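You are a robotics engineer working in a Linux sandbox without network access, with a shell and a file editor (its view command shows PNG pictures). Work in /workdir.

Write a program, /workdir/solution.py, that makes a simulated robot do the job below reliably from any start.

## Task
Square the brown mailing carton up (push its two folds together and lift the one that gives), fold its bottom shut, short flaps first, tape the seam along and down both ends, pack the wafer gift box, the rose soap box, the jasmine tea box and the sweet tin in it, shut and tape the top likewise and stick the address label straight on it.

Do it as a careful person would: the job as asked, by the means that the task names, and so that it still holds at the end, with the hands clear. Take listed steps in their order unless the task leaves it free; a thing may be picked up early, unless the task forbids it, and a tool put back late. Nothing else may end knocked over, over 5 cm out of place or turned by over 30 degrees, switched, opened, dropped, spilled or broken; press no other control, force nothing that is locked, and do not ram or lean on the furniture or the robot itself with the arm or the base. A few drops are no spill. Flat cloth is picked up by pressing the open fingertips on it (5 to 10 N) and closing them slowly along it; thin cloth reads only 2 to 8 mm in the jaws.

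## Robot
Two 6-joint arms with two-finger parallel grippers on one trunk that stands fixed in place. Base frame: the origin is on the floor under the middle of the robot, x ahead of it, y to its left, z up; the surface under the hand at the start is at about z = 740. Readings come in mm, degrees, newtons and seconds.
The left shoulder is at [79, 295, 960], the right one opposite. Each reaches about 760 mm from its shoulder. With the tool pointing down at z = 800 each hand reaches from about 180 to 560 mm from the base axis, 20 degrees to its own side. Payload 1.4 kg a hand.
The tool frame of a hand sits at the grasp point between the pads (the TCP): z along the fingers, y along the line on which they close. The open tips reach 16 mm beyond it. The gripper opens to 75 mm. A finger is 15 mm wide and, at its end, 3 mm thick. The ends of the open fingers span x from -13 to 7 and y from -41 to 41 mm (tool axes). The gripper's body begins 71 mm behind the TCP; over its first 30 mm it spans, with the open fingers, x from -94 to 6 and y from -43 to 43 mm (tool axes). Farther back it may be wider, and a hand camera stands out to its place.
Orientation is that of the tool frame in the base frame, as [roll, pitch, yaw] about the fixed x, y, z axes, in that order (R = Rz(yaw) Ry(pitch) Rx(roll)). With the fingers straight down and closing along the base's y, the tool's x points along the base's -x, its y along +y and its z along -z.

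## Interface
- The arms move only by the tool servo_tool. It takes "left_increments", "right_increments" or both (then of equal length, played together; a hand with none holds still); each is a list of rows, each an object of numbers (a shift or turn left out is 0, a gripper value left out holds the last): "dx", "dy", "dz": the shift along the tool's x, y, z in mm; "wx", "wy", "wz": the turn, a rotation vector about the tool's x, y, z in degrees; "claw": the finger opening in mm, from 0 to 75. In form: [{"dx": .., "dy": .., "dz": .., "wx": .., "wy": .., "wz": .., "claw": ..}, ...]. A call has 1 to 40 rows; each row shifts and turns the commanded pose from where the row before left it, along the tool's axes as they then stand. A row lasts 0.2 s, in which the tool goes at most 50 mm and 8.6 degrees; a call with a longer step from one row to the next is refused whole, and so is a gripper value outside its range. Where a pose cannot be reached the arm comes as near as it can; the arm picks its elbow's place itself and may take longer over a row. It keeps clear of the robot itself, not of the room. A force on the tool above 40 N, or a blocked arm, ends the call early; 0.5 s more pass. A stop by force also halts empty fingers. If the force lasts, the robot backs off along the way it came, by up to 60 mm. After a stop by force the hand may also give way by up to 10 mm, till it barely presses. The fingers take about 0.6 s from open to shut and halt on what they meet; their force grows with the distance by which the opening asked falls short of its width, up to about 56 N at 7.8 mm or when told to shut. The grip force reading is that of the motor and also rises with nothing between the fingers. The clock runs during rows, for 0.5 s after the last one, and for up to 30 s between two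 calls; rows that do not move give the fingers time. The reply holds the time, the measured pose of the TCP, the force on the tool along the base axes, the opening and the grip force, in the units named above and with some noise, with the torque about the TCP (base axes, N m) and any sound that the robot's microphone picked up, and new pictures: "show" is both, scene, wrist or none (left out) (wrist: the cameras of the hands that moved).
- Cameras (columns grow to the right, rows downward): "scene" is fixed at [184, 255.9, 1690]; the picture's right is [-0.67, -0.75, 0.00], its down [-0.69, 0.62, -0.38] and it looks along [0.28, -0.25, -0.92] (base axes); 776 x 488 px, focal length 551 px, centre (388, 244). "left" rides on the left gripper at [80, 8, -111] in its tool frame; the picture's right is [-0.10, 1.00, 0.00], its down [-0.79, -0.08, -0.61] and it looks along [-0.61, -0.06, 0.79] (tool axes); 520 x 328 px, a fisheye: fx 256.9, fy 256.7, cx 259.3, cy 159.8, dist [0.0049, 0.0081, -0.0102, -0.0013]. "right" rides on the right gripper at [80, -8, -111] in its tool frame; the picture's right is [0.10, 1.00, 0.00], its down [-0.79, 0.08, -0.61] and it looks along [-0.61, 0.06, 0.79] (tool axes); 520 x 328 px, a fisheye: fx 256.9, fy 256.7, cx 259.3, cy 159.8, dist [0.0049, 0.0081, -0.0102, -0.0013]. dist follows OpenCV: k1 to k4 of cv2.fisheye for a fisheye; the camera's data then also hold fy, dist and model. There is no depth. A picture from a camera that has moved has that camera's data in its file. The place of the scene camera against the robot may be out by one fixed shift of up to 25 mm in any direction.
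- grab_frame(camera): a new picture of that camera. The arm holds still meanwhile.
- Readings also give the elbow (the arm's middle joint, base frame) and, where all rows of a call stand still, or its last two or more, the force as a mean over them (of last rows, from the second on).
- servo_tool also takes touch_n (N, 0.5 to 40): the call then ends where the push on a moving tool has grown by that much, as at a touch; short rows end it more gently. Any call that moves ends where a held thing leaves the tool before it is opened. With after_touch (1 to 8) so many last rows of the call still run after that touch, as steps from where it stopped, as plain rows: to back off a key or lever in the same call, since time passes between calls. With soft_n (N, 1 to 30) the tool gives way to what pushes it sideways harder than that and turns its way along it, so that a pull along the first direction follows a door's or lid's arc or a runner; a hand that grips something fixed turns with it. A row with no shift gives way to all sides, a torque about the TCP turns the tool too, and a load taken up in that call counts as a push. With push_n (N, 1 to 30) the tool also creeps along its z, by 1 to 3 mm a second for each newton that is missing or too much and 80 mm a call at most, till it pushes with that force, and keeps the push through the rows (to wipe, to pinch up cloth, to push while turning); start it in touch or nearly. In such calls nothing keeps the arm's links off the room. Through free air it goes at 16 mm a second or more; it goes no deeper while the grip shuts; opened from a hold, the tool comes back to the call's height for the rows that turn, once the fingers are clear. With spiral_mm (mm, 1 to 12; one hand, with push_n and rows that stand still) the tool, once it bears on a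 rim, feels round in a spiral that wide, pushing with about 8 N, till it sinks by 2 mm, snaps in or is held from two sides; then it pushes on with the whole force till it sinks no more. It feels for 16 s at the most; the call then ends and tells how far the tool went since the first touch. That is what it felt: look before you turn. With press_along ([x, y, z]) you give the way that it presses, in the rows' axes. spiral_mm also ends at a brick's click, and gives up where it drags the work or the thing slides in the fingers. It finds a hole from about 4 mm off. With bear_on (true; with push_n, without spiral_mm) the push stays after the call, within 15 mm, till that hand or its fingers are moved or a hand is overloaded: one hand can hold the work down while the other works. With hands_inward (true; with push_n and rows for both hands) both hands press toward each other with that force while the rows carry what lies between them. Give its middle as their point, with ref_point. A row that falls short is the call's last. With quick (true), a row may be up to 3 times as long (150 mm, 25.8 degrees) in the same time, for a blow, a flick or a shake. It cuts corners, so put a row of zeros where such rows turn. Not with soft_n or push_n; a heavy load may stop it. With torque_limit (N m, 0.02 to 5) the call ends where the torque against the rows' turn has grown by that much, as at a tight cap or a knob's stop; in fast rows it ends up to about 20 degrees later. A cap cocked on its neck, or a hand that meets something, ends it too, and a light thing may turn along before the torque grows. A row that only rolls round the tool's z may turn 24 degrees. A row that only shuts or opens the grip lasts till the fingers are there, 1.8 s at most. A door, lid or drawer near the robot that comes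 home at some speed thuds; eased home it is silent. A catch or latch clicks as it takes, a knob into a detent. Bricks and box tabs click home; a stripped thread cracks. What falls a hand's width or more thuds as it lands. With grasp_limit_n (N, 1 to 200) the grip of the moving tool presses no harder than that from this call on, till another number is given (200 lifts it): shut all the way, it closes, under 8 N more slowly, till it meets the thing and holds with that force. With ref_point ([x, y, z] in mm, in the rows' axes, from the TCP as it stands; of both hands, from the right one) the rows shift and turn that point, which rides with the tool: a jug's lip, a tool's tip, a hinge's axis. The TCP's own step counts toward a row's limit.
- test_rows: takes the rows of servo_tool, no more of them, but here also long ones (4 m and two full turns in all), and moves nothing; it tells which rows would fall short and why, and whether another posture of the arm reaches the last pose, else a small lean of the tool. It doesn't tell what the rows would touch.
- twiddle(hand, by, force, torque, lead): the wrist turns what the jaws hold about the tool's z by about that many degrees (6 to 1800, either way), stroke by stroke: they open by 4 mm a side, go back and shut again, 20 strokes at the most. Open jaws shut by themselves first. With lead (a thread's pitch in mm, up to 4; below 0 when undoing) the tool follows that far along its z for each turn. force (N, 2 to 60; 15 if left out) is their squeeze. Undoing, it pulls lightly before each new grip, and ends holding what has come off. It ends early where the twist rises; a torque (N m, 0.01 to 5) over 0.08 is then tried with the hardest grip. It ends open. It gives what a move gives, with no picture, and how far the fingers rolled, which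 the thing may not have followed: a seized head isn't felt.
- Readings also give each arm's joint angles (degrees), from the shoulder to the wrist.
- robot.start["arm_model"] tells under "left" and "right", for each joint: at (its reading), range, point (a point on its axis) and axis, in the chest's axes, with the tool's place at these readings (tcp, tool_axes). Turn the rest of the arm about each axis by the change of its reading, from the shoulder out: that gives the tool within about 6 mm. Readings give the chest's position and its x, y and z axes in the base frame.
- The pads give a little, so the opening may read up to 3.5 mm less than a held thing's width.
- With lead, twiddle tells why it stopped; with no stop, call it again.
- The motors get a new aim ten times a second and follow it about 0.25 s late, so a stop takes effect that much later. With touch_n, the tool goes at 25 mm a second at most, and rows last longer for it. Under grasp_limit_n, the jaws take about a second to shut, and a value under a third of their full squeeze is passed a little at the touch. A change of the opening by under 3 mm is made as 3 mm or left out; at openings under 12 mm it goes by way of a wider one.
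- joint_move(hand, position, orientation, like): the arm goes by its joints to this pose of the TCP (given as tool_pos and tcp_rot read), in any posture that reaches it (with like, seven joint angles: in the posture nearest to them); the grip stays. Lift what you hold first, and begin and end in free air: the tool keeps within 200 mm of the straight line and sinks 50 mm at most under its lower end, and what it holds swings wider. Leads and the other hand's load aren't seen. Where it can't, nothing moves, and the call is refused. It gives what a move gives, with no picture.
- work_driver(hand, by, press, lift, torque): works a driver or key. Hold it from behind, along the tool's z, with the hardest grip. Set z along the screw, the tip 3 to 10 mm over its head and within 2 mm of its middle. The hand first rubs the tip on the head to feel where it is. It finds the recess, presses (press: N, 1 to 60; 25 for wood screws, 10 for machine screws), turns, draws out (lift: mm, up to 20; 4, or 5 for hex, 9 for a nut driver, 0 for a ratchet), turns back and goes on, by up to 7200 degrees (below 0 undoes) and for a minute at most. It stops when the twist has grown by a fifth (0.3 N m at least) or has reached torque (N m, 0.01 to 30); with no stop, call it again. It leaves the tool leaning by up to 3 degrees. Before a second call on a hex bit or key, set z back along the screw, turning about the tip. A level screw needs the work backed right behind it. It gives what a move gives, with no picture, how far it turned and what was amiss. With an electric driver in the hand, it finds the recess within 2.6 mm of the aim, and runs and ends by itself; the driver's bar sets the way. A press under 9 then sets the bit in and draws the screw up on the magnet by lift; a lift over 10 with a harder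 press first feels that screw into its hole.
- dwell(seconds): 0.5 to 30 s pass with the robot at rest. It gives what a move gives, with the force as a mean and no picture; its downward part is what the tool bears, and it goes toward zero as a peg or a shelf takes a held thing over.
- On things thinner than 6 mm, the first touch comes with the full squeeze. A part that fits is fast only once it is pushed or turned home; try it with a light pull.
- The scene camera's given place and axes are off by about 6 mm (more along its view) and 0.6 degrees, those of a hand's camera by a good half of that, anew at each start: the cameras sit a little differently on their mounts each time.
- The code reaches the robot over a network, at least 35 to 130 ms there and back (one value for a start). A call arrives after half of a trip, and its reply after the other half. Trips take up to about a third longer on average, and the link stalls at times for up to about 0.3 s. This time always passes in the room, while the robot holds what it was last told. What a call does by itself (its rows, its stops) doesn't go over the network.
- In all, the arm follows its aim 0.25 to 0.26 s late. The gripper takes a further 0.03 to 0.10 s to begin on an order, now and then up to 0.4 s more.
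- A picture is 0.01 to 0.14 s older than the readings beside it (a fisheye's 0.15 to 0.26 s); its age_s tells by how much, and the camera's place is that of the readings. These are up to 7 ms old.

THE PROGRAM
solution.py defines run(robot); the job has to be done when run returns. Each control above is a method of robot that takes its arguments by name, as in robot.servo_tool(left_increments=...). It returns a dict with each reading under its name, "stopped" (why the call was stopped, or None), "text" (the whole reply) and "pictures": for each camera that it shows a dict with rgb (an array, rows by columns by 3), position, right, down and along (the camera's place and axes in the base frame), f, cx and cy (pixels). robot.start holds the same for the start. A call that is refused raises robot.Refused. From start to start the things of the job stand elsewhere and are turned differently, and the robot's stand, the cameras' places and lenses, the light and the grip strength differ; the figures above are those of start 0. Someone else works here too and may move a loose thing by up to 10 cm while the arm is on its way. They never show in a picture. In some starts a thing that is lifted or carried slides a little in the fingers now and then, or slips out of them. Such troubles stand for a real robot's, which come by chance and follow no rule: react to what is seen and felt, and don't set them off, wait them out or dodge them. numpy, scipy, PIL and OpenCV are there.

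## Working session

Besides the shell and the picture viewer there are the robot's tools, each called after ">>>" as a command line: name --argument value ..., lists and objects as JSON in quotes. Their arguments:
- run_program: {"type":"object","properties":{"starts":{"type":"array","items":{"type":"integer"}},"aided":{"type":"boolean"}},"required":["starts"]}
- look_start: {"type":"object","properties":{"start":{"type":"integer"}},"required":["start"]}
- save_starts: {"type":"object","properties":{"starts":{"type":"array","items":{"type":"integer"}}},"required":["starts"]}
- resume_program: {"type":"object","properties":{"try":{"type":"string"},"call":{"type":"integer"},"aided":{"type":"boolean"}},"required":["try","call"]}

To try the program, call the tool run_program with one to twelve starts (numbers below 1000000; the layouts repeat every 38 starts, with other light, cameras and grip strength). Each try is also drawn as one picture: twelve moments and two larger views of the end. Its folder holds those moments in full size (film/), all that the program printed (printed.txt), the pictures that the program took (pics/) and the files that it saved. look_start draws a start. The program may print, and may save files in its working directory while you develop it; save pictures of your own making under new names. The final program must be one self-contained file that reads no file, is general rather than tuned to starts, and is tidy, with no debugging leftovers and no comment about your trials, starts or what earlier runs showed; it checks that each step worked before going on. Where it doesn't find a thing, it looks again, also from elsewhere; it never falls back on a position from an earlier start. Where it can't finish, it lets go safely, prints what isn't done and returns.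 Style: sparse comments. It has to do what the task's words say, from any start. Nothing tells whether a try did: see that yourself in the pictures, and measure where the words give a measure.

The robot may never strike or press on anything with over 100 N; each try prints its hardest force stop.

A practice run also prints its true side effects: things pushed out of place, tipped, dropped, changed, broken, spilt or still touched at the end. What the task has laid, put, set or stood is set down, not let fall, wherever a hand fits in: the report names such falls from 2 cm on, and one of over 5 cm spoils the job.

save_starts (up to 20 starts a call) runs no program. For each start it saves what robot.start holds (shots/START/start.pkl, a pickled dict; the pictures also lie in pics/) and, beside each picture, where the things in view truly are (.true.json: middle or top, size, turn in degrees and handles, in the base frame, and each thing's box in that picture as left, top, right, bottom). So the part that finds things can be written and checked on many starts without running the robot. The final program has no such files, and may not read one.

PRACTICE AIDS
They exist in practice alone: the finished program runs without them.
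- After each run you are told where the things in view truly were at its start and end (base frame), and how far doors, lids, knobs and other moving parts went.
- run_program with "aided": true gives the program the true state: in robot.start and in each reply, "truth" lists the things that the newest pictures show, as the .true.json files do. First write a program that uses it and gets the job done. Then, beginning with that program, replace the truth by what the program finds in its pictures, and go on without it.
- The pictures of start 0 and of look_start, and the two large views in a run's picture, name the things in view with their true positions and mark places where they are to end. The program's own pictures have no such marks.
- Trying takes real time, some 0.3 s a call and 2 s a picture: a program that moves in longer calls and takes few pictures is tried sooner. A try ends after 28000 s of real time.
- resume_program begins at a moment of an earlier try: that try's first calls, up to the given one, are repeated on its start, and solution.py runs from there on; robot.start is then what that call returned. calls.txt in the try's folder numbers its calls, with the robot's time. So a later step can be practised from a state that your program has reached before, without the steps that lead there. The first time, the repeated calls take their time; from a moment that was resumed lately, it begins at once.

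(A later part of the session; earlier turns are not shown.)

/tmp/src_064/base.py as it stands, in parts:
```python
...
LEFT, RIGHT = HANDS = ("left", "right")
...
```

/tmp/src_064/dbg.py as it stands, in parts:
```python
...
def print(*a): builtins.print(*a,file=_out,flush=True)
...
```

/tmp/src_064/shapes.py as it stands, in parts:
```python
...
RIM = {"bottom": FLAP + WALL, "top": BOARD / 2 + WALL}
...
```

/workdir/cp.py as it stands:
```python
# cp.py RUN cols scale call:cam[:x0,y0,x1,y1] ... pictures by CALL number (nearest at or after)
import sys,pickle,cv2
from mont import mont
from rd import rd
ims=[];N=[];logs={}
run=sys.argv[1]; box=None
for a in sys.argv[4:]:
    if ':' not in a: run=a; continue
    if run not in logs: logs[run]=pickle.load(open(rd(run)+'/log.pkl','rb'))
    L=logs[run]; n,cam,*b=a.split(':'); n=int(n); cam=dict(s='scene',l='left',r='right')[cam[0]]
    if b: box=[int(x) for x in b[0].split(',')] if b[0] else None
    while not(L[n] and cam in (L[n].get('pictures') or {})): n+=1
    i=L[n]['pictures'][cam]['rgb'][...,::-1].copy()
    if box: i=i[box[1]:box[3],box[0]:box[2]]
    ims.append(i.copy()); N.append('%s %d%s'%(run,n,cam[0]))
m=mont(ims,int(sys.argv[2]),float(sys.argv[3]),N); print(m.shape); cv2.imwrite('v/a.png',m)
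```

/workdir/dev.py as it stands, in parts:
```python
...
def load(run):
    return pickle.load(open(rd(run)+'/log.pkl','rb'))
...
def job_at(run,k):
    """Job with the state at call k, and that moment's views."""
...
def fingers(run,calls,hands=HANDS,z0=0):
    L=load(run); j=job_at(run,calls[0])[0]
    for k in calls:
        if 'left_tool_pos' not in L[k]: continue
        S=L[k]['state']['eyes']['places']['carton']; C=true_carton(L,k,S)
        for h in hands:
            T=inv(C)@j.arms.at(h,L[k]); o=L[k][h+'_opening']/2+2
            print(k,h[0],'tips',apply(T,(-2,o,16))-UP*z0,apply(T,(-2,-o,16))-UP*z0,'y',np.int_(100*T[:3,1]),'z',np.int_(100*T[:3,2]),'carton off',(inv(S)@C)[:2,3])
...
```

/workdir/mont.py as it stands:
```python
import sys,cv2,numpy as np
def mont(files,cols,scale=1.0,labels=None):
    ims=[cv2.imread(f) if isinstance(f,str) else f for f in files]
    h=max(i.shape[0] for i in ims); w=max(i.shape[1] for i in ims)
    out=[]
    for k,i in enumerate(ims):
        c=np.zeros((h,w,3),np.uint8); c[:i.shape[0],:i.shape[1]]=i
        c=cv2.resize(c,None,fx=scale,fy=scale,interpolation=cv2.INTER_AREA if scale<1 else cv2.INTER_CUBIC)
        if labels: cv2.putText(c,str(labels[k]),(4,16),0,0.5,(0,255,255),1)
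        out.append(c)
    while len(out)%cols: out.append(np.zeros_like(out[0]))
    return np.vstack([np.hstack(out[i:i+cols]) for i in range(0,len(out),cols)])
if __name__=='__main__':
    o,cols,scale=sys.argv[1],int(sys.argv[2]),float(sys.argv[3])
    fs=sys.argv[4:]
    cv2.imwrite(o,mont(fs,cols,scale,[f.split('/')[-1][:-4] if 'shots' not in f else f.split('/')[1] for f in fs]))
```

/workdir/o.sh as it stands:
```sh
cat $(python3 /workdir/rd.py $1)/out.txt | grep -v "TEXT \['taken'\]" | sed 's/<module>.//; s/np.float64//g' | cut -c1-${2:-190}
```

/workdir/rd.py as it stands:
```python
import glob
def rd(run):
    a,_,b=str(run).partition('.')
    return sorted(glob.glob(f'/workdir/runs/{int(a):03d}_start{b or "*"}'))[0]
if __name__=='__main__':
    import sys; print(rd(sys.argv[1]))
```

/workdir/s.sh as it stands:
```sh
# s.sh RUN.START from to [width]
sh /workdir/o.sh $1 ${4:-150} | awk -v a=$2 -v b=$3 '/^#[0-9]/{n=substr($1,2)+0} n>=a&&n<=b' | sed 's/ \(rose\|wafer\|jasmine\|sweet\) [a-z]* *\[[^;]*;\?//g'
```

```bash
cd /workdir && export OMP_NUM_THREADS=1 && cat > /tmp/e.py <<'E'
from dev import *
for run,a,b in (('64.14',105,180),('64.7',110,185)):
    L=load(run); last=None
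    for k in range(a,b):
        r=L[k]
        for t in r.get('truth') or []:
            if 'gun' in t['name'] and r.get('pictures'):
                s=str({x:t[x] for x in t if x not in('name','size','box','boxes','handles')})
                if s!=last: print(run,k,s[:200]); last=s
        if r.get('heard'): print(run,k,r['heard'])
E
python3 - < /tmp/e.py; sh s.sh 64.14 132 214 170 | grep -v "^    T" | grep -v "gun \[ " | cut -c1-150
```

```text
64.14 108 {'centre': [628.0, -279.0, 769.0], 'yaw': 60.0, 'tilt': 0, 'foot_top_z': [740.0, 798.0]}
64.14 109 {'centre': [628.0, -279.0, 769.0], 'yaw': 60.0, 'tilt': 0, 'foot_top_z': [740.0, 798.0], 'call': 109}
64.14 110 {'centre': [628.0, -279.0, 769.0], 'yaw': 60.0, 'tilt': 0, 'foot_top_z': [740.0, 798.0], 'call': 110}
64.14 166 {'centre': [623.0, -286.0, 769.0], 'yaw': 59.0, 'tilt': 0, 'foot_top_z': [740.0, 798.0]}
64.14 167 {'centre': [623.0, -286.0, 769.0], 'yaw': 59.0, 'tilt': 0, 'foot_top_z': [740.0, 798.0], 'call': 167}
64.14 168 {'centre': [623.0, -286.0, 769.0], 'yaw': 59.0, 'tilt': 0, 'foot_top_z': [740.0, 798.0], 'call': 168}
64.7 113 {'centre': [545.0, -490.0, 769.0], 'yaw': -105.0, 'tilt': 0, 'foot_top_z': [740.0, 798.0]}
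64.7 114 {'centre': [545.0, -490.0, 769.0], 'yaw': -105.0, 'tilt': 0, 'foot_top_z': [740.0, 798.0], 'call': 114}
64.7 115 {'centre': [545.0, -490.0, 769.0], 'yaw': -105.0, 'tilt': 0, 'foot_top_z': [740.0, 798.0], 'call': 115}
64.7 148 {'centre': [542.0, -489.0, 769.0], 'yaw': -105.0, 'tilt': 0, 'foot_top_z': [740.0, 798.0]}
64.7 149 {'centre': [542.0, -489.0, 769.0], 'yaw': -105.0, 'tilt': 0, 'foot_top_z': [740.0, 798.0], 'call': 149}
64.7 150 {'centre': [542.0, -489.0, 769.0], 'yaw': -105.0, 'tilt': 0, 'foot_top_z': [740.0, 798.0], 'call': 150}
64.7 151 {'centre': [542.0, -489.0, 769.0], 'yaw': -105.0, 'tilt': 0, 'foot_top_z': [740.0, 798.0], 'call': 151}
64.7 153 {'centre': [542.0, -489.0, 769.0], 'yaw': -105.0, 'tilt': 0, 'foot_top_z': [740.0, 798.0]}
64.7 154 {'centre': [542.0, -489.0, 769.0], 'yaw': -105.0, 'tilt': 0, 'foot_top_z': [740.0, 798.0], 'call': 154}
64.7 155 {'centre': [542.0, -489.0, 769.0], 'yaw': -105.0, 'tilt': 0, 'foot_top_z': [740.0, 798.0], 'call': 155}
64.7 156 {'centre': [542.0, -489.0, 769.0], 'yaw': -105.0, 'tilt': 0, 'foot_top_z': [740.0, 798.0], 'call': 156}
64.7 176 {'centre': [542.0, -489.0, 769.0], 'yaw': -105.0, 'tilt': 0, 'foot_top_z': [740.0, 798.0]}
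64.7 177 {'centre': [542.0, -489.0, 769.0], 'yaw': -105.0, 'tilt': 0, 'foot_top_z': [740.0, 798.0], 'call': 177}
64.7 178 {'centre': [542.0, -489.0, 769.0], 'yaw': -105.0, 'tilt': 0, 'foot_top_z': [740.0, 798.0], 'call': 178}
#132 steps/let_go l t 271.6 [ 383   46 1006] e [-2 -7  1] F [-0.1 -0.8 -1. ] op 35.8
#133 park/travel l t 274.6 [280 421 982] e [-10   1  -3] F [-0.9 -0.6 -0.7] op 74.6
#134 put/travel r t 279.4 [ 618 -332  835] e [1 3 5] F [-5.7  0.9 -3.7] op 21.8
#135 put/settle r t 280.7 [ 619 -333  791] e [2 3 7] F [ 7.8 -2.1 -4.5] op 21.8
#136 put/settle r t 281.7 [ 614 -334  778] e [0 4 1] F [ 4.9 -1.  -4.8] op 21.8
#137 put/settle r t 282.7 [ 614 -335  783] e [-1  4 -1] F [-0.1  1.  -4.3] op 21.8
#138 let_go/put r t 284.5 [ 610 -340  771] e [-5 -1  2] F [-2.2  1.3  1.4] op 21.8
#139 put/grip r t 285.5 [ 612 -340  770] e [-3 -1  1] F [ 1.2 -0.8  0.8] op 55.8
#140 let_go/put r t 286.6 [ 613 -338  834] e [-5 -2 -6] F [ 4.3 -1.6 -1.3] op 55.8
#141 park/travel r t 290.6 [ 292 -422  982] e [ 2 -2 -3] F [-0.1  1.4 -0.8] op 74.8
=== 4 seal ['bottom'] round at call 143
   carton [(927, 0.87, 143, 8), (773, 0.76, 132, 7), (692, 0.76, 136, 6)] [402 -59] 27 [-3 46 87 51 88]
   gun [(294, 0.84, 72, 0)] [ 620 -286] 58 []
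   wafer gift box [(115, 0.88, 65, 0)] [448 326] -88 []
   rose soap box [(49, 0.98, 25, 0)] [622  56] 71 []
   jasmine tea box [(105, 0.98, 71, 0)] [624 338] -67 []
  
   feeder [(218, 0.85, 88, 0)] [321 365] 17 []
   carton [(928, 0.88, 143, 0)] [402 -59] 27 [-3 46 87 51 88]
   gun [(296, 0.85, 72, 0)] [ 620 -286] 58 []
   chose fold the long flaps 17.3 (66 0) (1, 0.0s)
#147 fold_long/travel l t 300.3 [347  72 985] e [-2 -5  9] F [ 3.1 -1.5  0.5] op 38.8
#148 seal/fold_long l t 301.7 [377  40 972] e [-6 -4 10] F [-1.2  1.7  0.2] op 38.8
#149 fold_long/grip l t 302.7 [377  40 972] e [-6 -4  9] F [-0.3  0.9 -0.3] op 2.6
#150 seal/fold_long l t 303.5 [378  40 972] e [-3 -7 18] F [ 0.1 -0.7  0.4] op 2.6
#151 fold_long/travel r t 307.8 [ 324  -77 1029] e [ 3  1 -3] F [-3.3 -0.4 -1.7] op 49.8
#152 seal/fold_long r t 308.9 [325 -76 990] e [4 3 3] F [2.2 0.5 0.7] op 49.8
#153 seal/fold_long r t 311.7 [373 -49 975] e [2 3 3] F [-4.4 -2.3 -0.7] op 29.8
#154 fold_long/push_flat l t 312.9 [377  38 971] e [ 1 -6 24] F [-0.7  1.1  2.3] op 2.6
#154 fold_long/push_flat r t 312.9 [374 -48 952] e [ 0  9 17] F [-3.6 -0.9  2.3] op 29.9
   near flap 70 4 0 -1
#155 fold_long/push_flat l t 314.1 [375  38 968] e [-2 -9 23] F [-0.4  0.1  3.2] op 2.6
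#155 fold_long/push_flat r t 314.1 [369 -53 938] e [ 9 21 37] F [1.2 0.5 9.9] op 29.6
#156 fold_long/push_flat l t 315.1 [369  35 958] e [-2 -8 22] F [-3.   4.9  3.7] op 2.6
#156 fold_long/push_flat r t 315.1 [369 -53 938] e [ 9 21 37] F [1.3 0.6 9.7] op 29.6
#158 seal/fold_long l t 317.5 [350  18 945] e [ 38 -34  58] F [ 3.8 -0.5  4.9] op 31.8
#159 seal/fold_long l t 321.1 [350  22 937] e [ 43 -48  66] F [-0.2 -0.2 11.6] op 41.8
   shifted -5.3290705182007514e-14
#161 seal/fold_long r t 324.7 [403 -54 933] e [ 4 22 39] F [ 2.7  0.6 12.3] op 25.6
#163 seal/fold_long l t 329.4 [357   7 937] e [ 46 -56  74] F [-0.6  0.4 13.4] op 35.8
#164 seal/fold_long r t 332.3 [ 507  -96 1001] e [76 21 -1] F [-7.6 -1.2 -2.3] op 25.6
#166 pick/travel r t 341.0 [ 611 -339  843] e [0 3 3] F [0.8 0.3 0.1] op 75.0
   gun [(146, 0.79, 39, 0)] [ 620 -287] 58 []
#169 take_gun/pick r t 342.8 [ 610 -340  816] e [-1  3  4] F [ 0.3 -0.2  0.4] op 56.0
#170 pick/settle r t 344.1 [ 608 -340  773] e [-3  3  3] F [-1.4  0.   0.9] op 56.0
#171 pick/settle r t 345.1 [ 607 -343  768] e [-5  2  1] F [-2.4  0.7  0.6] op 56.0
#172 pick/settle r t 346.1 [ 611 -343  770] e [-3  2  1] F [-2.9  0.1 -0.3] op 56.0
#173 pick/grip r t 347.3 [ 610 -343  770] e [-3  2  1] F [-1.4  0.5  0.5] op 21.8
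#174 take_gun/pick r t 349.6 [ 618 -337  845] e [ 7  6 15] F [-1.  -0.2 -0.3] op 0.0
  TEXT ['stopped in row 5 (right hand): the held thing left the tool; the commanded pose is now the measured one']
=== TROUBLE in seal: the gun slipped out of the fingers [tack/take_gun/pick] at call 174
#175 steps/let_go r t 350.6 [ 618 -336  845] e [-2  0  1] F [-0.6  0.   1.4] op 16.0
#176 steps/let_go l t 351.3 [370  -6 958] e [-2 -9  8] F [0.5 0.9 1.9] op 35.9
   chose back off 55.6 T(362,20,1005,115) (1, 0.0s)
#177 steps/let_go l t 352.7 [350  22 988] e [-12   1 -17] F [ 0.2  0.  -1.4] op 35.8
#178 park/travel l t 355.5 [275 423 996] e [-15   3  11] F [ 0.2 -0.5 -1.2] op 74.6
  TEXT ['left hand out of reach, approached as far as the arm can: row 11 (row 11: joint 4 at its end (1 is at the shoulder); short by 9.0 mm and 2.0 
#179 park/travel r t 359.5 [ 292 -420  983] e [ 2  0 -2] F [0.9 0.  1.3] op 75.0
#180 park/travel l t 360.5 [278 422 983] e [-12   2  -2] F [-0.8 -0.7 -0.2] op 74.6
=== 4 seal ['bottom'] round at call 182
   carton [(893, 0.84, 143, 8), (770, 0.74, 134, 7), (703, 0.75, 136, 6)] [397 -64] 29 [-3 53 88 52 89]
   gun [(310, 0.86, 79, 0), (79, 0.29, 16, 3), (80, 0.28, 18, 3)] [ 628 -306] 57 []
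   wafer gift box [(113, 0.87, 66, 0)] [448 326] -88 []
   rose soap box [(49, 0.98, 25, 0)] [622  56] 71 []
   jasmine tea box [(107, 0.99, 71, 0)] [624 338] -67 []
  
   feeder [(218, 0.87, 85, 0)] [322 365] 17 []
   carton [(893, 0.84, 143, 0)] [397 -64] 29 [-3 53 88 52 89]
   gun [(310, 0.86, 79, 0)] [ 628 -306] 57 []
   chose fold the long flaps 13.3 (66 0) (1, 0.0s)
#186 fold_long/travel l t 372.3 [326  60 977] e [-7 -7  9] F [-0.3  1.9  1.2] op 36.7
#187 seal/fold_long l t 373.7 [362  29 963] e [-8 -7  7] F [-2.7  1.6 -0.5] op 36.8
#188 fold_long/grip l t 374.7 [363  28 966] e [-7 -8 10] F [-0.7  0.7  0.9] op 2.5
#189 seal/fold_long l t 375.6 [370  31 973] e [ -3 -11  20] F [-0.8  0.6 -0.2] op 2.5
#190 fold_long/travel r t 379.6 [ 319  -82 1033] e [2 3 2] F [ 2.  -0.5  1.1] op 50.0
#191 seal/fold_long r t 380.8 [319 -80 989] e [2 5 3] F [ 1.9  0.3 -0.3] op 50.0
#192 seal/fold_long r t 383.6 [366 -54 975] e [0 3 3] F [-1.4  0.   0. ] op 30.0
#193 fold_long/push_flat l t 385.0 [370  31 973] e [ 1 -8 25] F [ 0.2 -0.1 -1.2] op 2.5
#193 fold_long/push_flat r t 385.0 [370 -55 950] e [ 1  8 15] F [ 2.4 -0.3  3.8] op 30.0
   near flap 72 4 0 -1
#194 fold_long/push_flat l t 386.1 [367  29 969] e [ -2 -12  24] F [-0.1  1.4  1. ] op 2.5
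#194 fold_long/push_flat r t 386.1 [368 -55 938] e [11 24 35] F [ 2.1  0.  11.3] op 29.8
#195 fold_long/push_flat l t 387.1 [360  27 960] e [ -4 -11  23] F [-2.3  2.6  2.9] op 2.5
#195 fold_long/push_flat r t 387.1 [368 -55 938] e [11 24 35] F [ 1.2 -0.8 11.6] op 29.8
#197 seal/fold_long l t 390.1 [343  12 943] e [ 37 -34  56] F [3.3 0.4 6.9] op 32.3
#198 seal/fold_long l t 393.7 [334  25 927] e [ 34 -42  56] F [-0.9  3.6 13.8] op 42.2
   shifted -5.684341886080802e-14
#200 seal/fold_long r t 397.3 [374 -62 942] e [-14  21  46] F [-2.7  0.7 14.3] op 26.4
#202 seal/fold_long l t 402.0 [331  20 925] e [ 34 -37  64] F [-2.9  8.2 19.7] op 35.9
#203 seal/fold_long r t 404.8 [ 498 -103  999] e [77 21 -3] F [-6.2 -0.1 -2.3] op 25.9
=== TROUBLE in seal: the long flaps are not down [fold_long] at call 204 (no readings)
#205 steps/let_go r t 405.6 [ 500 -103 1000] e [4 3 2] F [-6.5  0.1 -3.1] op 25.9
#206 steps/let_go l t 406.4 [300  44 867] e [  0 -11   3] F [-2.1  0.7 -0.5] op 36.1
   chose back off 51.0 T(296,67,925,125) (1, 0.0s)
#207 steps/let_go l t 407.8 [294  56 925] e [ -2 -11   0] F [-0.7 -1.5 -1.2] op 36.1
#208 park/travel l t 410.4 [278 421 979] e [-12   1  -6] F [-0.7 -0.6 -0.1] op 75.0
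#209 park/travel r t 414.6 [ 292 -420  984] e [ 2  0 -1] F [0.5 0.2 0. ] op 74.8
=== 4 seal ['bottom'] round at call 211
   carton [(839, 0.88, 137, 8), (776, 0.84, 132, 7), (681, 0.79, 131, 6)] [448 -83] 40 [-2 37 87 52 89]
   gun [(286, 0.89, 47, 0)] [ 628 -306] 57 []
   wafer gift box [(126, 0.84, 74, 0)] [448 326] -88 []
   rose soap box [(49, 0.98, 26, 0)] [622  56] 71 []
   jasmine tea box [(106, 0.98, 71, 0)] [624 338] -67 []
  
   feeder [(253, 0.88, 100, 0)] [321 365] 17 []
   carton [(835, 0.88, 137, 0)] [448 -83] 40 [-2 37 87 52 89]
   chose turn the carton -15.7 (0.0 40.83191525976679 28.0 20.0 108.8) (4, 0.1s)
      ease left 27: spare 42 at 0 [-24  10  96  45 113 -59]; robot 54 at [ 3 33]; other 999
      ease right -16: spare -17 at 0 [  0  56  23 101  50 -35]; robot 34 at [ 0 33]; other 999
=== TROUBLE in seal: no room or reach to turn the carton [turn/choose/choose] at call 214 (no readings)
=== end at call 214 (no readings)
```

```bash
cd /workdir; cat src/dbg.py | head -90
```

```text
import pickle,builtins,base64,traceback,time,copy
_out=open('out.txt','w')
def print(*a): builtins.print(*a,file=_out,flush=True)
np.set_printoptions(precision=1,suppress=True,linewidth=170)
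STATE=None
TRUTH={}
def short(n): return n.replace('brown mailing carton','c')
class Proxy:
    def __init__(s,r):
        s.r=r; s.start=r.start; s.Refused=r.Refused; s.log=[]; s.job=None; s.quiet=False
    def snap(s):
        j=s.job
        if j is None: return None
        return copy.deepcopy({n:{k:v for k,v in o.__dict__.items() if k not in('robot','room','arms','eyes','reading','shapes','doubts','take_stock','glance','survey')} for n,o in parts(j).items()}|dict(lies={n:LIES[n].index(j.eyes.shapes[n]) for n in LIES},doubts=[n for n in LIES if len(j.eyes.doubts.get(n) or ())>1],shape=(j.eyes.shapes['carton'].made,j.eyes.shapes['carton'].angles) if 'carton' in j.eyes.shapes else None))
    def note(s,r):
        s.log.append(dict(r))
        if r.get('pictures') and r.get('truth'):
            f={short(t['name']):t for t in r['truth']}; TRUTH.update(f)
            for t in f.values(): t['call']=len(s.log)-1
            print('    T',' '.join('%s=%d'%(''.join(w[0] for w in n.split()[1:]),t['now']) for n,t in sorted(f.items()) if 'now' in t),*['%s %s %s %s;'%(n[:8],np.int_(t.get('centre',t.get('top'))),t.get('yaw'),t.get('tilt','')) for n,t in f.items() if n in WATCH])
    def __getattr__(s,name):
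        def call(**k):
            if s.log and s.log[-1] is not None: s.log[-1].setdefault('state',s.snap())
            r=getattr(s.r,name)(**k)
            if name=='servo_tool':
                st=[f.name for f in traceback.extract_stack() if f.name not in('call','send','move','go','run','main','<lambda>','attempt')][-2:]
                for h in HANDS:
                    if h+'_increments' in k:
                        print('#%d'%len(s.log),'/'.join(st),h[0],'t',r['t'],np.int_(np.round(r[h+'_tool_pos'])),'e',np.int_(np.round(vec(*r[h+'_tool_pos'])-s.job.arms.aim[h][:3,3])),'F',vec(*(r.get(h+'_mean force') or r[h+'_contact_force'])),'op',r[h+'_opening'])
            extra=[l[:220] for l in r['text'].split('\n') if l and not l.startswith(('left_','right_','chest','t:','left joints','right joints','stops so far')) and 'png' not in l]
            if extra: print('  TEXT',extra)
            s.note(r); gun_report(s.job,r)
            return r
        return call
WATCH=['c inside']
def parts(j): return dict(job=j,**{n:getattr(j,n) for n in('arms','room','eyes') if hasattr(j,n)})
def mark(name):
    P.log[-1]['state']=P.snap(); print('=== %s at call %d%s'%(name,len(P.log)-1,'' if 't' in P.log[-1] else ' (no readings)'))
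def pic(*cams):
    for c in cams: P.grab_frame(camera=c)
def run(robot):
    global P
    P=Proxy(robot)
    st=pickle.loads(base64.b64decode(STATE)) if STATE else None
    if st: P.log=[None]*st['n']; P.start=dict(st['reading'],**robot.start); TRUTH.update(st['truth'])
    P.note(P.start)
    j=P.job=Job(P)
    if st:
        for n,o in parts(j).items(): o.__dict__.update(st['state'].get(n,{}))
        j.eyes.shapes.update({n:LIES[n][i] for n,i in st['state'].get('lies',{}).items()}); j.eyes.doubts.update({n:LIES[n] for n in LIES if n in st['state'].get('doubts',()) or n not in j.eyes.places})
        if st['state'].get('shape'):
            (a,k),an=st['state']['shape']; j.eyes.shapes['carton']=carton_shape(*a,**k); j.eyes.shapes['carton'].angles=an
    try: main(j)
    except Exception: print(traceback.format_exc()[-1500:])
    finally:
        mark('end'); pickle.dump(P.log,open('log.pkl','wb'))
VERB=[False]; LOUD=[]
_ease=Arms.ease
def ease(s,hand,poses,skip=(),opening=None,other=True):
    v=_ease(s,hand,poses,skip,opening,other)
    if VERB[0] and np.ndim(v)==0:
        q,sp=solve(hand,np.reshape(poses,(-1,4,4))); k=int(np.argmin(sp)); b=s.balls(hand,q,opening)
        G={n:np.min([block_gap(x,b[0])-b[1] for x in S],0) for n,S in s.room.solids.items() if n not in skip and S}
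        n=min(G,key=lambda n:G[n].min())
        print('      ease %s %.0f: spare %.0f at %d %s; %s %.0f at %s; other %.0f'%(hand,v,sp[k],k,np.int_(q[k]),n,G[n].min(),np.int_(np.unravel_index(G[n].argmin(),G[n].shape)),balls_gap(b,s.balls(OTHER[hand])).min() if other else 999))
    return v
Arms.ease=ease
_choose=choose
def choose(options,rate,what,enough=6):
    t=time.time(); R=[]
    def r(o): R.append((rate(o),o)); return R[-1][0]
    VERB[0]=what in LOUD
    try: return _choose(options,r,what,enough)
    finally:
        sc,ch=max(R,key=lambda p:p[0],default=(-99,None))
        f=lambda c:'T(%d,%d,%d,%d)'%(*c[:3,3],heading(c)) if isinstance(c,np.ndarray) and c.shape==(4,4) else '('+' '.join(map(f,c))+')' if isinstance(c,(tuple,list)) else str(c)
        print('   chose',what,'%.1f'%sc,f(ch)[:100],'(%d, %.1fs)'%(len(R),time.time()-t))
        if sc<0 and R: VERB[0]=True; rate(ch)
        VERB[0]=False
CS=[None]; _cs=carton_shape
def carton_shape(*a,**k): s=_cs(*a,**k); s.made=(a,k); return s
def steps(j,upto=99,limit=4):
    n=0
    for i,(w,f,*a) in enumerate(j.steps()[:upto]):
        k=0
        while getattr(j,'done',0)<=i:
            try:
                if f(*a): j.done=i+1
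            except (Trouble,P.Refused) as t:
```

```bash
cd /workdir && sh s.sh 64.14 76 110 130 | cut -c1-130; sh s.sh 64.7 100 115 130 | cut -c1-130;  python3 cp.py 64.14 4 1 99:scene:250,100,600,400 102:scene 104:scene 107:scene 64.7 104:scene 107:scene 109:scene 112:scene
```

```text
#76 seal/fold_short l t 161.7 [351  -5 899] e [ 24 -50  34] F [ 1.8 -5.4  7.2] op 28.9
#76 seal/fold_short r t 161.7 [ 406 -128  897] e [-4 27 19] F [-1.1  5.   6.2] op 29.0
#77 seal/fold_short l t 164.3 [ 351  -20 1041] e [-3 -8  3] F [-1.5  3.7 -3.3] op 29.5
#77 seal/fold_short r t 164.3 [ 395 -113 1038] e [ 3  2 -1] F [-0.2 -0.4 -3. ] op 29.6
=== 4 seal ['bottom'] round at call 77
#78 park/travel l t 167.5 [280 426 981] e [-10   6  -4] F [-1.6 -0.9 -0.3] op 74.5
#79 park/travel r t 169.9 [ 290 -419  982] e [ 0  1 -3] F [-0.5  0.   1. ] op 74.9
    T fbf=0 ftf=1 lbf=86 ltf=1 lw=88 rbf=88 rtf=0 rw=88 c inside [409 -47 911] -70.0 ;
    T fbf=0 ftf=1 lbf=86 ltf=1 lw=88 rbf=88 rtf=0 rw=88 c inside [409 -47 911] -70.0 ;
    T fbf=0 ftf=1 lbf=86 ltf=1 lw=88 rbf=88 rtf=0 rw=88 c inside [409 -47 911] -70.0 ;
   carton [(935, 0.9, 144, 0), (935, 0.9, 144, 3), (870, 0.83, 144, 5)] [411 -49] 19 [-1 -3 84  0 88]
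   gun [(279, 0.86, 50, 0)] [ 625 -279] 58 []
   wafer gift box [(112, 0.88, 66, 0)] [448 326] -88 []
   rose soap box [(48, 0.96, 25, 0)] [622  56] 71 []
   jasmine tea box [(106, 0.99, 71, 0)] [624 338] -67 []
  
   feeder [(227, 0.89, 92, 0)] [321 365] 17 []
   carton [(937, 0.91, 144, 0)] [411 -49] 19 [-1 -3 84  0 88]
   gun [(280, 0.87, 50, 0)] [ 625 -279] 58 []
   chose fold the long flaps 19.4 (66 0) (1, 0.0s)
#83 fold_long/travel l t 177.1 [ 433  112 1000] e [-2 -2  0] F [-0.2 -0.1 -0.6] op 50.5
#84 seal/fold_long l t 178.4 [446  66 982] e [-4 -5  2] F [-2.   1.6 -0.1] op 50.5
#85 fold_long/grip l t 179.4 [447  66 983] e [-3 -5  3] F [-0.6  0.6  0.1] op 2.6
#86 seal/fold_long l t 180.2 [447  66 983] e [-3 -5  3] F [-0.2  0.3  0.2] op 2.6
#87 fold_long/travel r t 182.8 [ 375  -59 1029] e [ 1  4 -2] F [-0.7 -0.5 -1. ] op 74.9
#88 seal/fold_long r t 184.4 [366 -60 927] e [2 7 8] F [2.2 1.7 2.8] op 75.0
#89 seal/fold_long l t 187.5 [405  52 969] e [ 12 -15  47] F [ 1.8 -1.3  3.7] op 2.6
#90 seal/fold_long r t 188.9 [ 376  -59 1028] e [ 3  5 -3] F [ 0.5  0.  -2.6] op 74.9
#91 fold_long/travel r t 192.3 [ 332  -52 1034] e [3 5 3] F [ 0.2  0.2 -0.2] op 49.9
#92 seal/fold_long r t 193.5 [333 -52 992] e [4 4 6] F [-1.5  0.2  0.4] op 49.9
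#93 seal/fold_long r t 194.9 [343 -48 992] e [2 5 2] F [-1.5 -0.4 -0.9] op 29.9
#94 fold_long/push_flat l t 196.4 [402  48 970] e [33 17 31] F [5.2 7.8 0.7] op 2.6
#94 fold_long/push_flat r t 196.4 [364 -42 987] e [-32  -5  -4] F [-8.7 -6.4  1.7] op 30.5
   near flap 24 8 0 -2
#95 fold_long/push_flat l t 197.6 [401  48 969] e [22  9 28] F [4.2 1.4 0.7] op 2.6
#95 fold_long/push_flat r t 197.6 [381 -36 972] e [-16   7  16] F [-2.4 -1.4  5.8] op 30.2
   near flap 50 9 0 -2
#96 fold_long/push_flat l t 198.9 [402  49 969] e [ 8 -2 24] F [1.3 0.3 2.1] op 2.6
#96 fold_long/push_flat r t 198.9 [384 -33 952] e [ 2 19 33] F [ 1.4 -0.3  8.4] op 30.1
   near flap 70 8 0 -1
#97 fold_long/push_flat l t 200.1 [401  49 967] e [ 1 -9 22] F [0.3 2.4 3.7] op 2.6
#97 fold_long/push_flat r t 200.1 [381 -35 939] e [16 28 42] F [-3.   0.4  9.2] op 29.8
#98 fold_long/push_flat l t 201.1 [394  48 958] e [ 0 -8 23] F [0.8 1.6 4.3] op 2.6
#98 fold_long/push_flat r t 201.1 [381 -35 939] e [16 28 42] F [-0.3  0.8 10.3] op 29.8
    T bbf=59 bw=92 fbf=90 ftf=0 lbf=90 ltf=1 lw=87 rbf=90 rw=87 c inside [410 -48 911] -70.0 ; ros
#100 seal/fold_long l t 203.5 [373  31 949] e [ 45 -36  64] F [ 2.1 -0.9  7.1] op 32.0
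#101 seal/fold_long l t 207.1 [382  39 941] e [ 49 -41  66] F [-0.2  1.  13. ] op 42.7
    T bbf=77 bw=92 fbf=90 ftf=1 lbf=90 ltf=1 lw=87 rbf=90 rw=87 c inside [404 -55 911] -66.0 ; ros
   shifted 4.973799150320701e-14
#103 seal/fold_long r t 211.2 [398 -44 948] e [-2 25 56] F [-0.5 -1.6 16.5] op 25.9
    T bbf=78 bw=92 fbf=74 ftf=0 lbf=89 ltf=1 lw=87 rbf=89 rw=87 c inside [405 -54 911] -66.0 ; ros
#105 seal/fold_long l t 215.4 [383  38 939] e [ 51 -34  72] F [-2.2  7.5 20.4] op 36.2
#106 seal/fold_long r t 217.8 [ 452 -100 1003] e [21 10  1] F [-1.  -0.1 -1.6] op 25.7
    T bbf=79 btf=3 bw=92 fbf=74 lbf=89 ltf=1 lw=87 rbf=89 rw=87 c inside [407 -54 911] -66.0 ; ros
#108 pick/travel r t 225.1 [ 618 -334  844] e [2 1 4] F [ 1.5 -0.1  0.2] op 74.6
    T bbf=79 btf=3 bw=92 fbf=74 lbf=89 ltf=1 lw=87 rbf=89 c inside [408 -55 911] -65.0 ; rose soa 
    T bbf=79 btf=3 bw=92 fbf=74 lbf=89 ltf=1 lw=87 rbf=89 c inside [408 -55 911] -65.0 ; rose soa 
   gun [(145, 0.78, 40, 0)] [ 626 -280] 58 []
#100 fold_long/push_flat l t 210.8 [406  48 952] e [15  7  7] F [1.8 0.9 2.5] op 2.6
#100 fold_long/push_flat r t 210.8 [380 -47 953] e [ 1 16 33] F [ 0.9 -0.5  7.3] op 30.1
   near flap 67 8 0 0
#101 fold_long/push_flat l t 211.9 [407  48 952] e [11  4  6] F [0.1 1.3 1.6] op 2.6
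#101 fold_long/push_flat r t 211.9 [375 -49 939] e [ 5 19 36] F [-3.5  0.3  8.4] op 29.8
   near flap 83 9 0 0
#102 fold_long/push_flat l t 212.9 [406  48 950] e [9 1 6] F [0.3 2.2 0.5] op 2.6
#102 fold_long/push_flat r t 212.9 [375 -50 939] e [11 23 40] F [ 0.6 -0.1 11.7] op 29.8
#103 fold_long/push_flat l t 214.0 [401  45 941] e [9 1 5] F [-1.5  0.7  4.3] op 2.6
#103 fold_long/push_flat r t 214.0 [374 -49 938] e [11 24 40] F [ 0.4  1.4 10. ] op 29.8
    T bbf=59 bw=91 fbf=90 ftf=0 lbf=90 ltf=1 lw=88 rbf=90 rw=88 c inside [407 -56 911] -69.0 ; ro
#105 seal/fold_long l t 216.5 [378  41 931] e [ 51 -16  47] F [0.4 3.4 7.1] op 31.8
#106 seal/fold_long l t 220.1 [372  40 927] e [ 43 -31  53] F [ 0.  -0.2 12.4] op 41.9
    T bbf=90 bw=91 fbf=90 ftf=3 lbf=90 ltf=1 lw=88 rbf=90 rw=88 c inside [404 -57 911] -69.0 ; ro
   shifted 3.197442310920451e-14
#108 seal/fold_long r t 224.3 [404 -54 935] e [ 4 24 42] F [ 1.2  0.3 12.7] op 25.8
    T bbf=90 bw=91 fbf=90 ftf=2 lbf=90 ltf=1 lw=88 rbf=90 rw=88 c inside [405 -56 911] -69.0 ; ro
#110 seal/fold_long l t 228.5 [378  27 927] e [ 48 -35  61] F [-0.5  0.  14. ] op 35.8
#111 seal/fold_long r t 230.9 [ 461 -111 1001] e [30 10 -1] F [-4.9 -0.2 -1.3] op 25.8
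    T bbf=90 bw=91 fbf=90 ftf=2 lbf=90 ltf=1 lw=88 rbf=90 rw=88 c inside [405 -56 911] -69.0 ; ro
#113 pick/travel r t 234.0 [ 539 -436  835] e [-4  2 -5] F [1.7 0.5 0.6] op 74.6
    T bbf=90 bw=91 fbf=90 ftf=2 lbf=90 ltf=1 lw=88 rbf=90 c inside [405 -56 911] -69.0 ; rose soa
    T bbf=90 bw=91 fbf=90 ftf=2 lbf=90 ltf=1 lw=88 rbf=90 c inside [405 -56 911] -69.0 ; rose soa
   gun [(57, 0.54, 26, 0), (56, 0.54, 26, 0), (16, 0.12, 24, 0)] [ 550 -497] -104 []
(600, 1400, 3)
```

View /workdir/v/a.png

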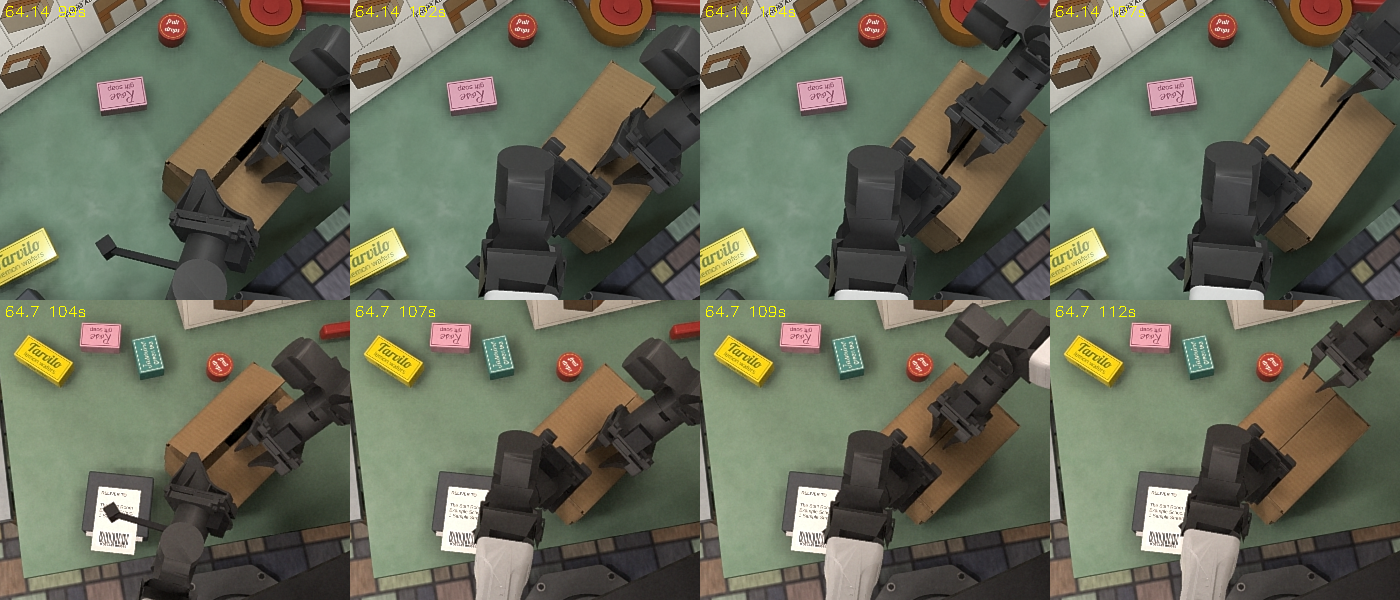

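```bash
cd /workdir && export OMP_NUM_THREADS=1 && cat > /tmp/e.py <<'E'
from dev import *
import re
for run in ('64.14','64.7','64.4','64.27'):
    txt=open(rd(run)+'/out.txt').read()
    k=[int(re.findall(r'\n#(\d+)',txt[:x.start()])[-1]) for x in re.finditer('   shifted',txt)][0]
    j,V=job_at(run,k); print(run,*[j.arms.flaws[h][1] for h in HANDS])
    fingers(run,[k-3,k-1,k,k+2,k+4],[LEFT],RIM['bottom']); fingers(run,[k,k+2],[RIGHT],RIM['bottom'])
E
python3 - < /tmp/e.py; python3 cp.py 64.14 4 3 99:scene:420,230,540,340 102:scene 104:scene 107:scene
```

```text
64.14 [-0.1  0.3  0.7  0.9  2.   0.7] [ 0.3 -0.  -0.4  1.4  0.4  1.4]
98 l tips [29.5 83.9 32. ] [26.1 83.9 26.3] y [51  0 85] z [ 34 -91 -21] carton off [-1.3  2.1]
100 l tips [16.4 79.5 20.9] [-17.7  81.    9.2] y [94 -4 32] z [ 17 -77 -61] carton off [-1.3  2.1]
101 l tips [44.5 86.6 10.4] [-2.  89.8  8.6] y [99 -6  3] z [ -2 -75 -65] carton off [-9.4 -2.4]
103 l tips [44.3 85.9  9.4] [-2.3 89.   7.3] y [99 -6  4] z [ -2 -75 -65] carton off [-8.1 -1.8]
105 l tips [41.1 85.4  7.9] [ 1.  87.3  6.1] y [99 -4  4] z [  0 -72 -68] carton off [-8.1 -1.8]
101 r tips [-31.8  40.3   4.6] [ 1.2 37.6 11.8] y [-97   7 -21] z [ 19  74 -63] carton off [-9.4 -2.4]
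103 r tips [-19.3  23.9  20.3] [10.4 21.3 18.5] y [-99   8   5] z [  2  76 -64] carton off [-8.1 -1.8]
64.7 [-0.2  1.1  0.  -2.4 -0.   0.7] [ 0.4 -1.  -1.   1.8  1.5 -0.3]
103 l tips [31.  80.9 31.7] [27.6 81.  26.1] y [51  0 85] z [ 34 -91 -21] carton off [-1.1  5.3]
105 l tips [24.6 83.4 16.6] [-9.1 84.7  4.6] y [94 -3 33] z [ 19 -74 -63] carton off [-1.1  5.3]
106 l tips [26.6 84.8  4.2] [-19.3  85.6   4.7] y [99 -1 -1] z [ -1 -74 -67] carton off [-4.3  5.4]
108 l tips [25.4 84.1  4.1] [-20.5  84.9   4.6] y [99 -1 -1] z [ -1 -74 -67] carton off [-3.  6.]
110 l tips [23.  70.3  3.8] [-16.8  70.6   4.1] y [99  0  0] z [ -1 -74 -66] carton off [-3.  6.]
106 r tips [-39.8  28.6   7.1] [-6.9 28.1 14.6] y [-97   1 -22] z [ 15  76 -62] carton off [-4.3  5.4]
108 r tips [-14.   12.3   8.4] [15.8 12.1  8.3] y [-99   0   0] z [  0  75 -65] carton off [-3.  6.]
64.4 [ 0.6 -0.3 -0.1  1.3  1.4 -0. ] [-0.3  0.5 -0.8  0.1 -2.2 -3. ]
114 l tips [33.  81.5 31.9] [29.6 81.5 26.3] y [51  0 85] z [ 34 -91 -21] carton off [-5.3  2. ]
116 l tips [22.6 84.  15.4] [-11.5  85.5   4. ] y [94 -4 31] z [ 17 -75 -63] carton off [-5.3  2. ]
117 l tips [28.3 86.1  3.7] [-17.5  87.    4.5] y [99 -1 -1] z [ -2 -74 -66] carton off [-9.4  2.4]
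119 l tips [26.1 85.7  3.7] [-19.6  86.6   4.5] y [99 -1 -1] z [ -2 -74 -66] carton off [-7.2  2.7]
121 l tips [23.1 72.6  3.1] [-16.7  73.    3.6] y [99  0 -1] z [ -1 -74 -66] carton off [-7.2  2.7]
117 r tips [-32.9  32.1   5.4] [-0.2 31.5 12.9] y [-97   1 -22] z [ 15  75 -63] carton off [-9.4  2.4]
119 r tips [-6.8 12.1  5.5] [22.7 11.7  5.4] y [-99   1   0] z [  0  74 -67] carton off [-7.2  2.7]
64.27 [ 0.2  0.7  0.1 -2.5 -0.3  0.4] [-0.3 -0.5 -0.7  4.6 -0.3 -2.1]
102 l tips [29.  85.5 34.4] [25.7 85.4 28.7] y [51  0 86] z [ 35 -91 -20] carton off [-2.2  0.7]
104 l tips [20.7 87.  16.6] [-13.3  87.8   4.8] y [94 -2 32] z [ 20 -74 -63] carton off [-2.2  0.7]
105 l tips [25.  90.6  4.6] [-21.   90.5   5. ] y [99  0  0] z [  0 -74 -67] carton off [-6.3  1. ]
107 l tips [24.1 91.   4.6] [-21.9  90.8   5. ] y [99  0  0] z [  0 -74 -67] carton off [-5.4  0.7]
109 l tips [21.5 79.6  4.1] [-18.5  78.8   4.2] y [99  2  0] z [  1 -73 -67] carton off [-5.4  0.7]
105 r tips [-39.5  33.4   4.8] [-6.7 33.5 11.9] y [-97   0 -21] z [ 13  76 -63] carton off [-6.3  1. ]
107 r tips [-10.9  16.7   4.9] [18.7 17.   4.9] y [-99   0   0] z [  0  75 -66] carton off [-5.4  0.7]
(330, 1440, 3)
```

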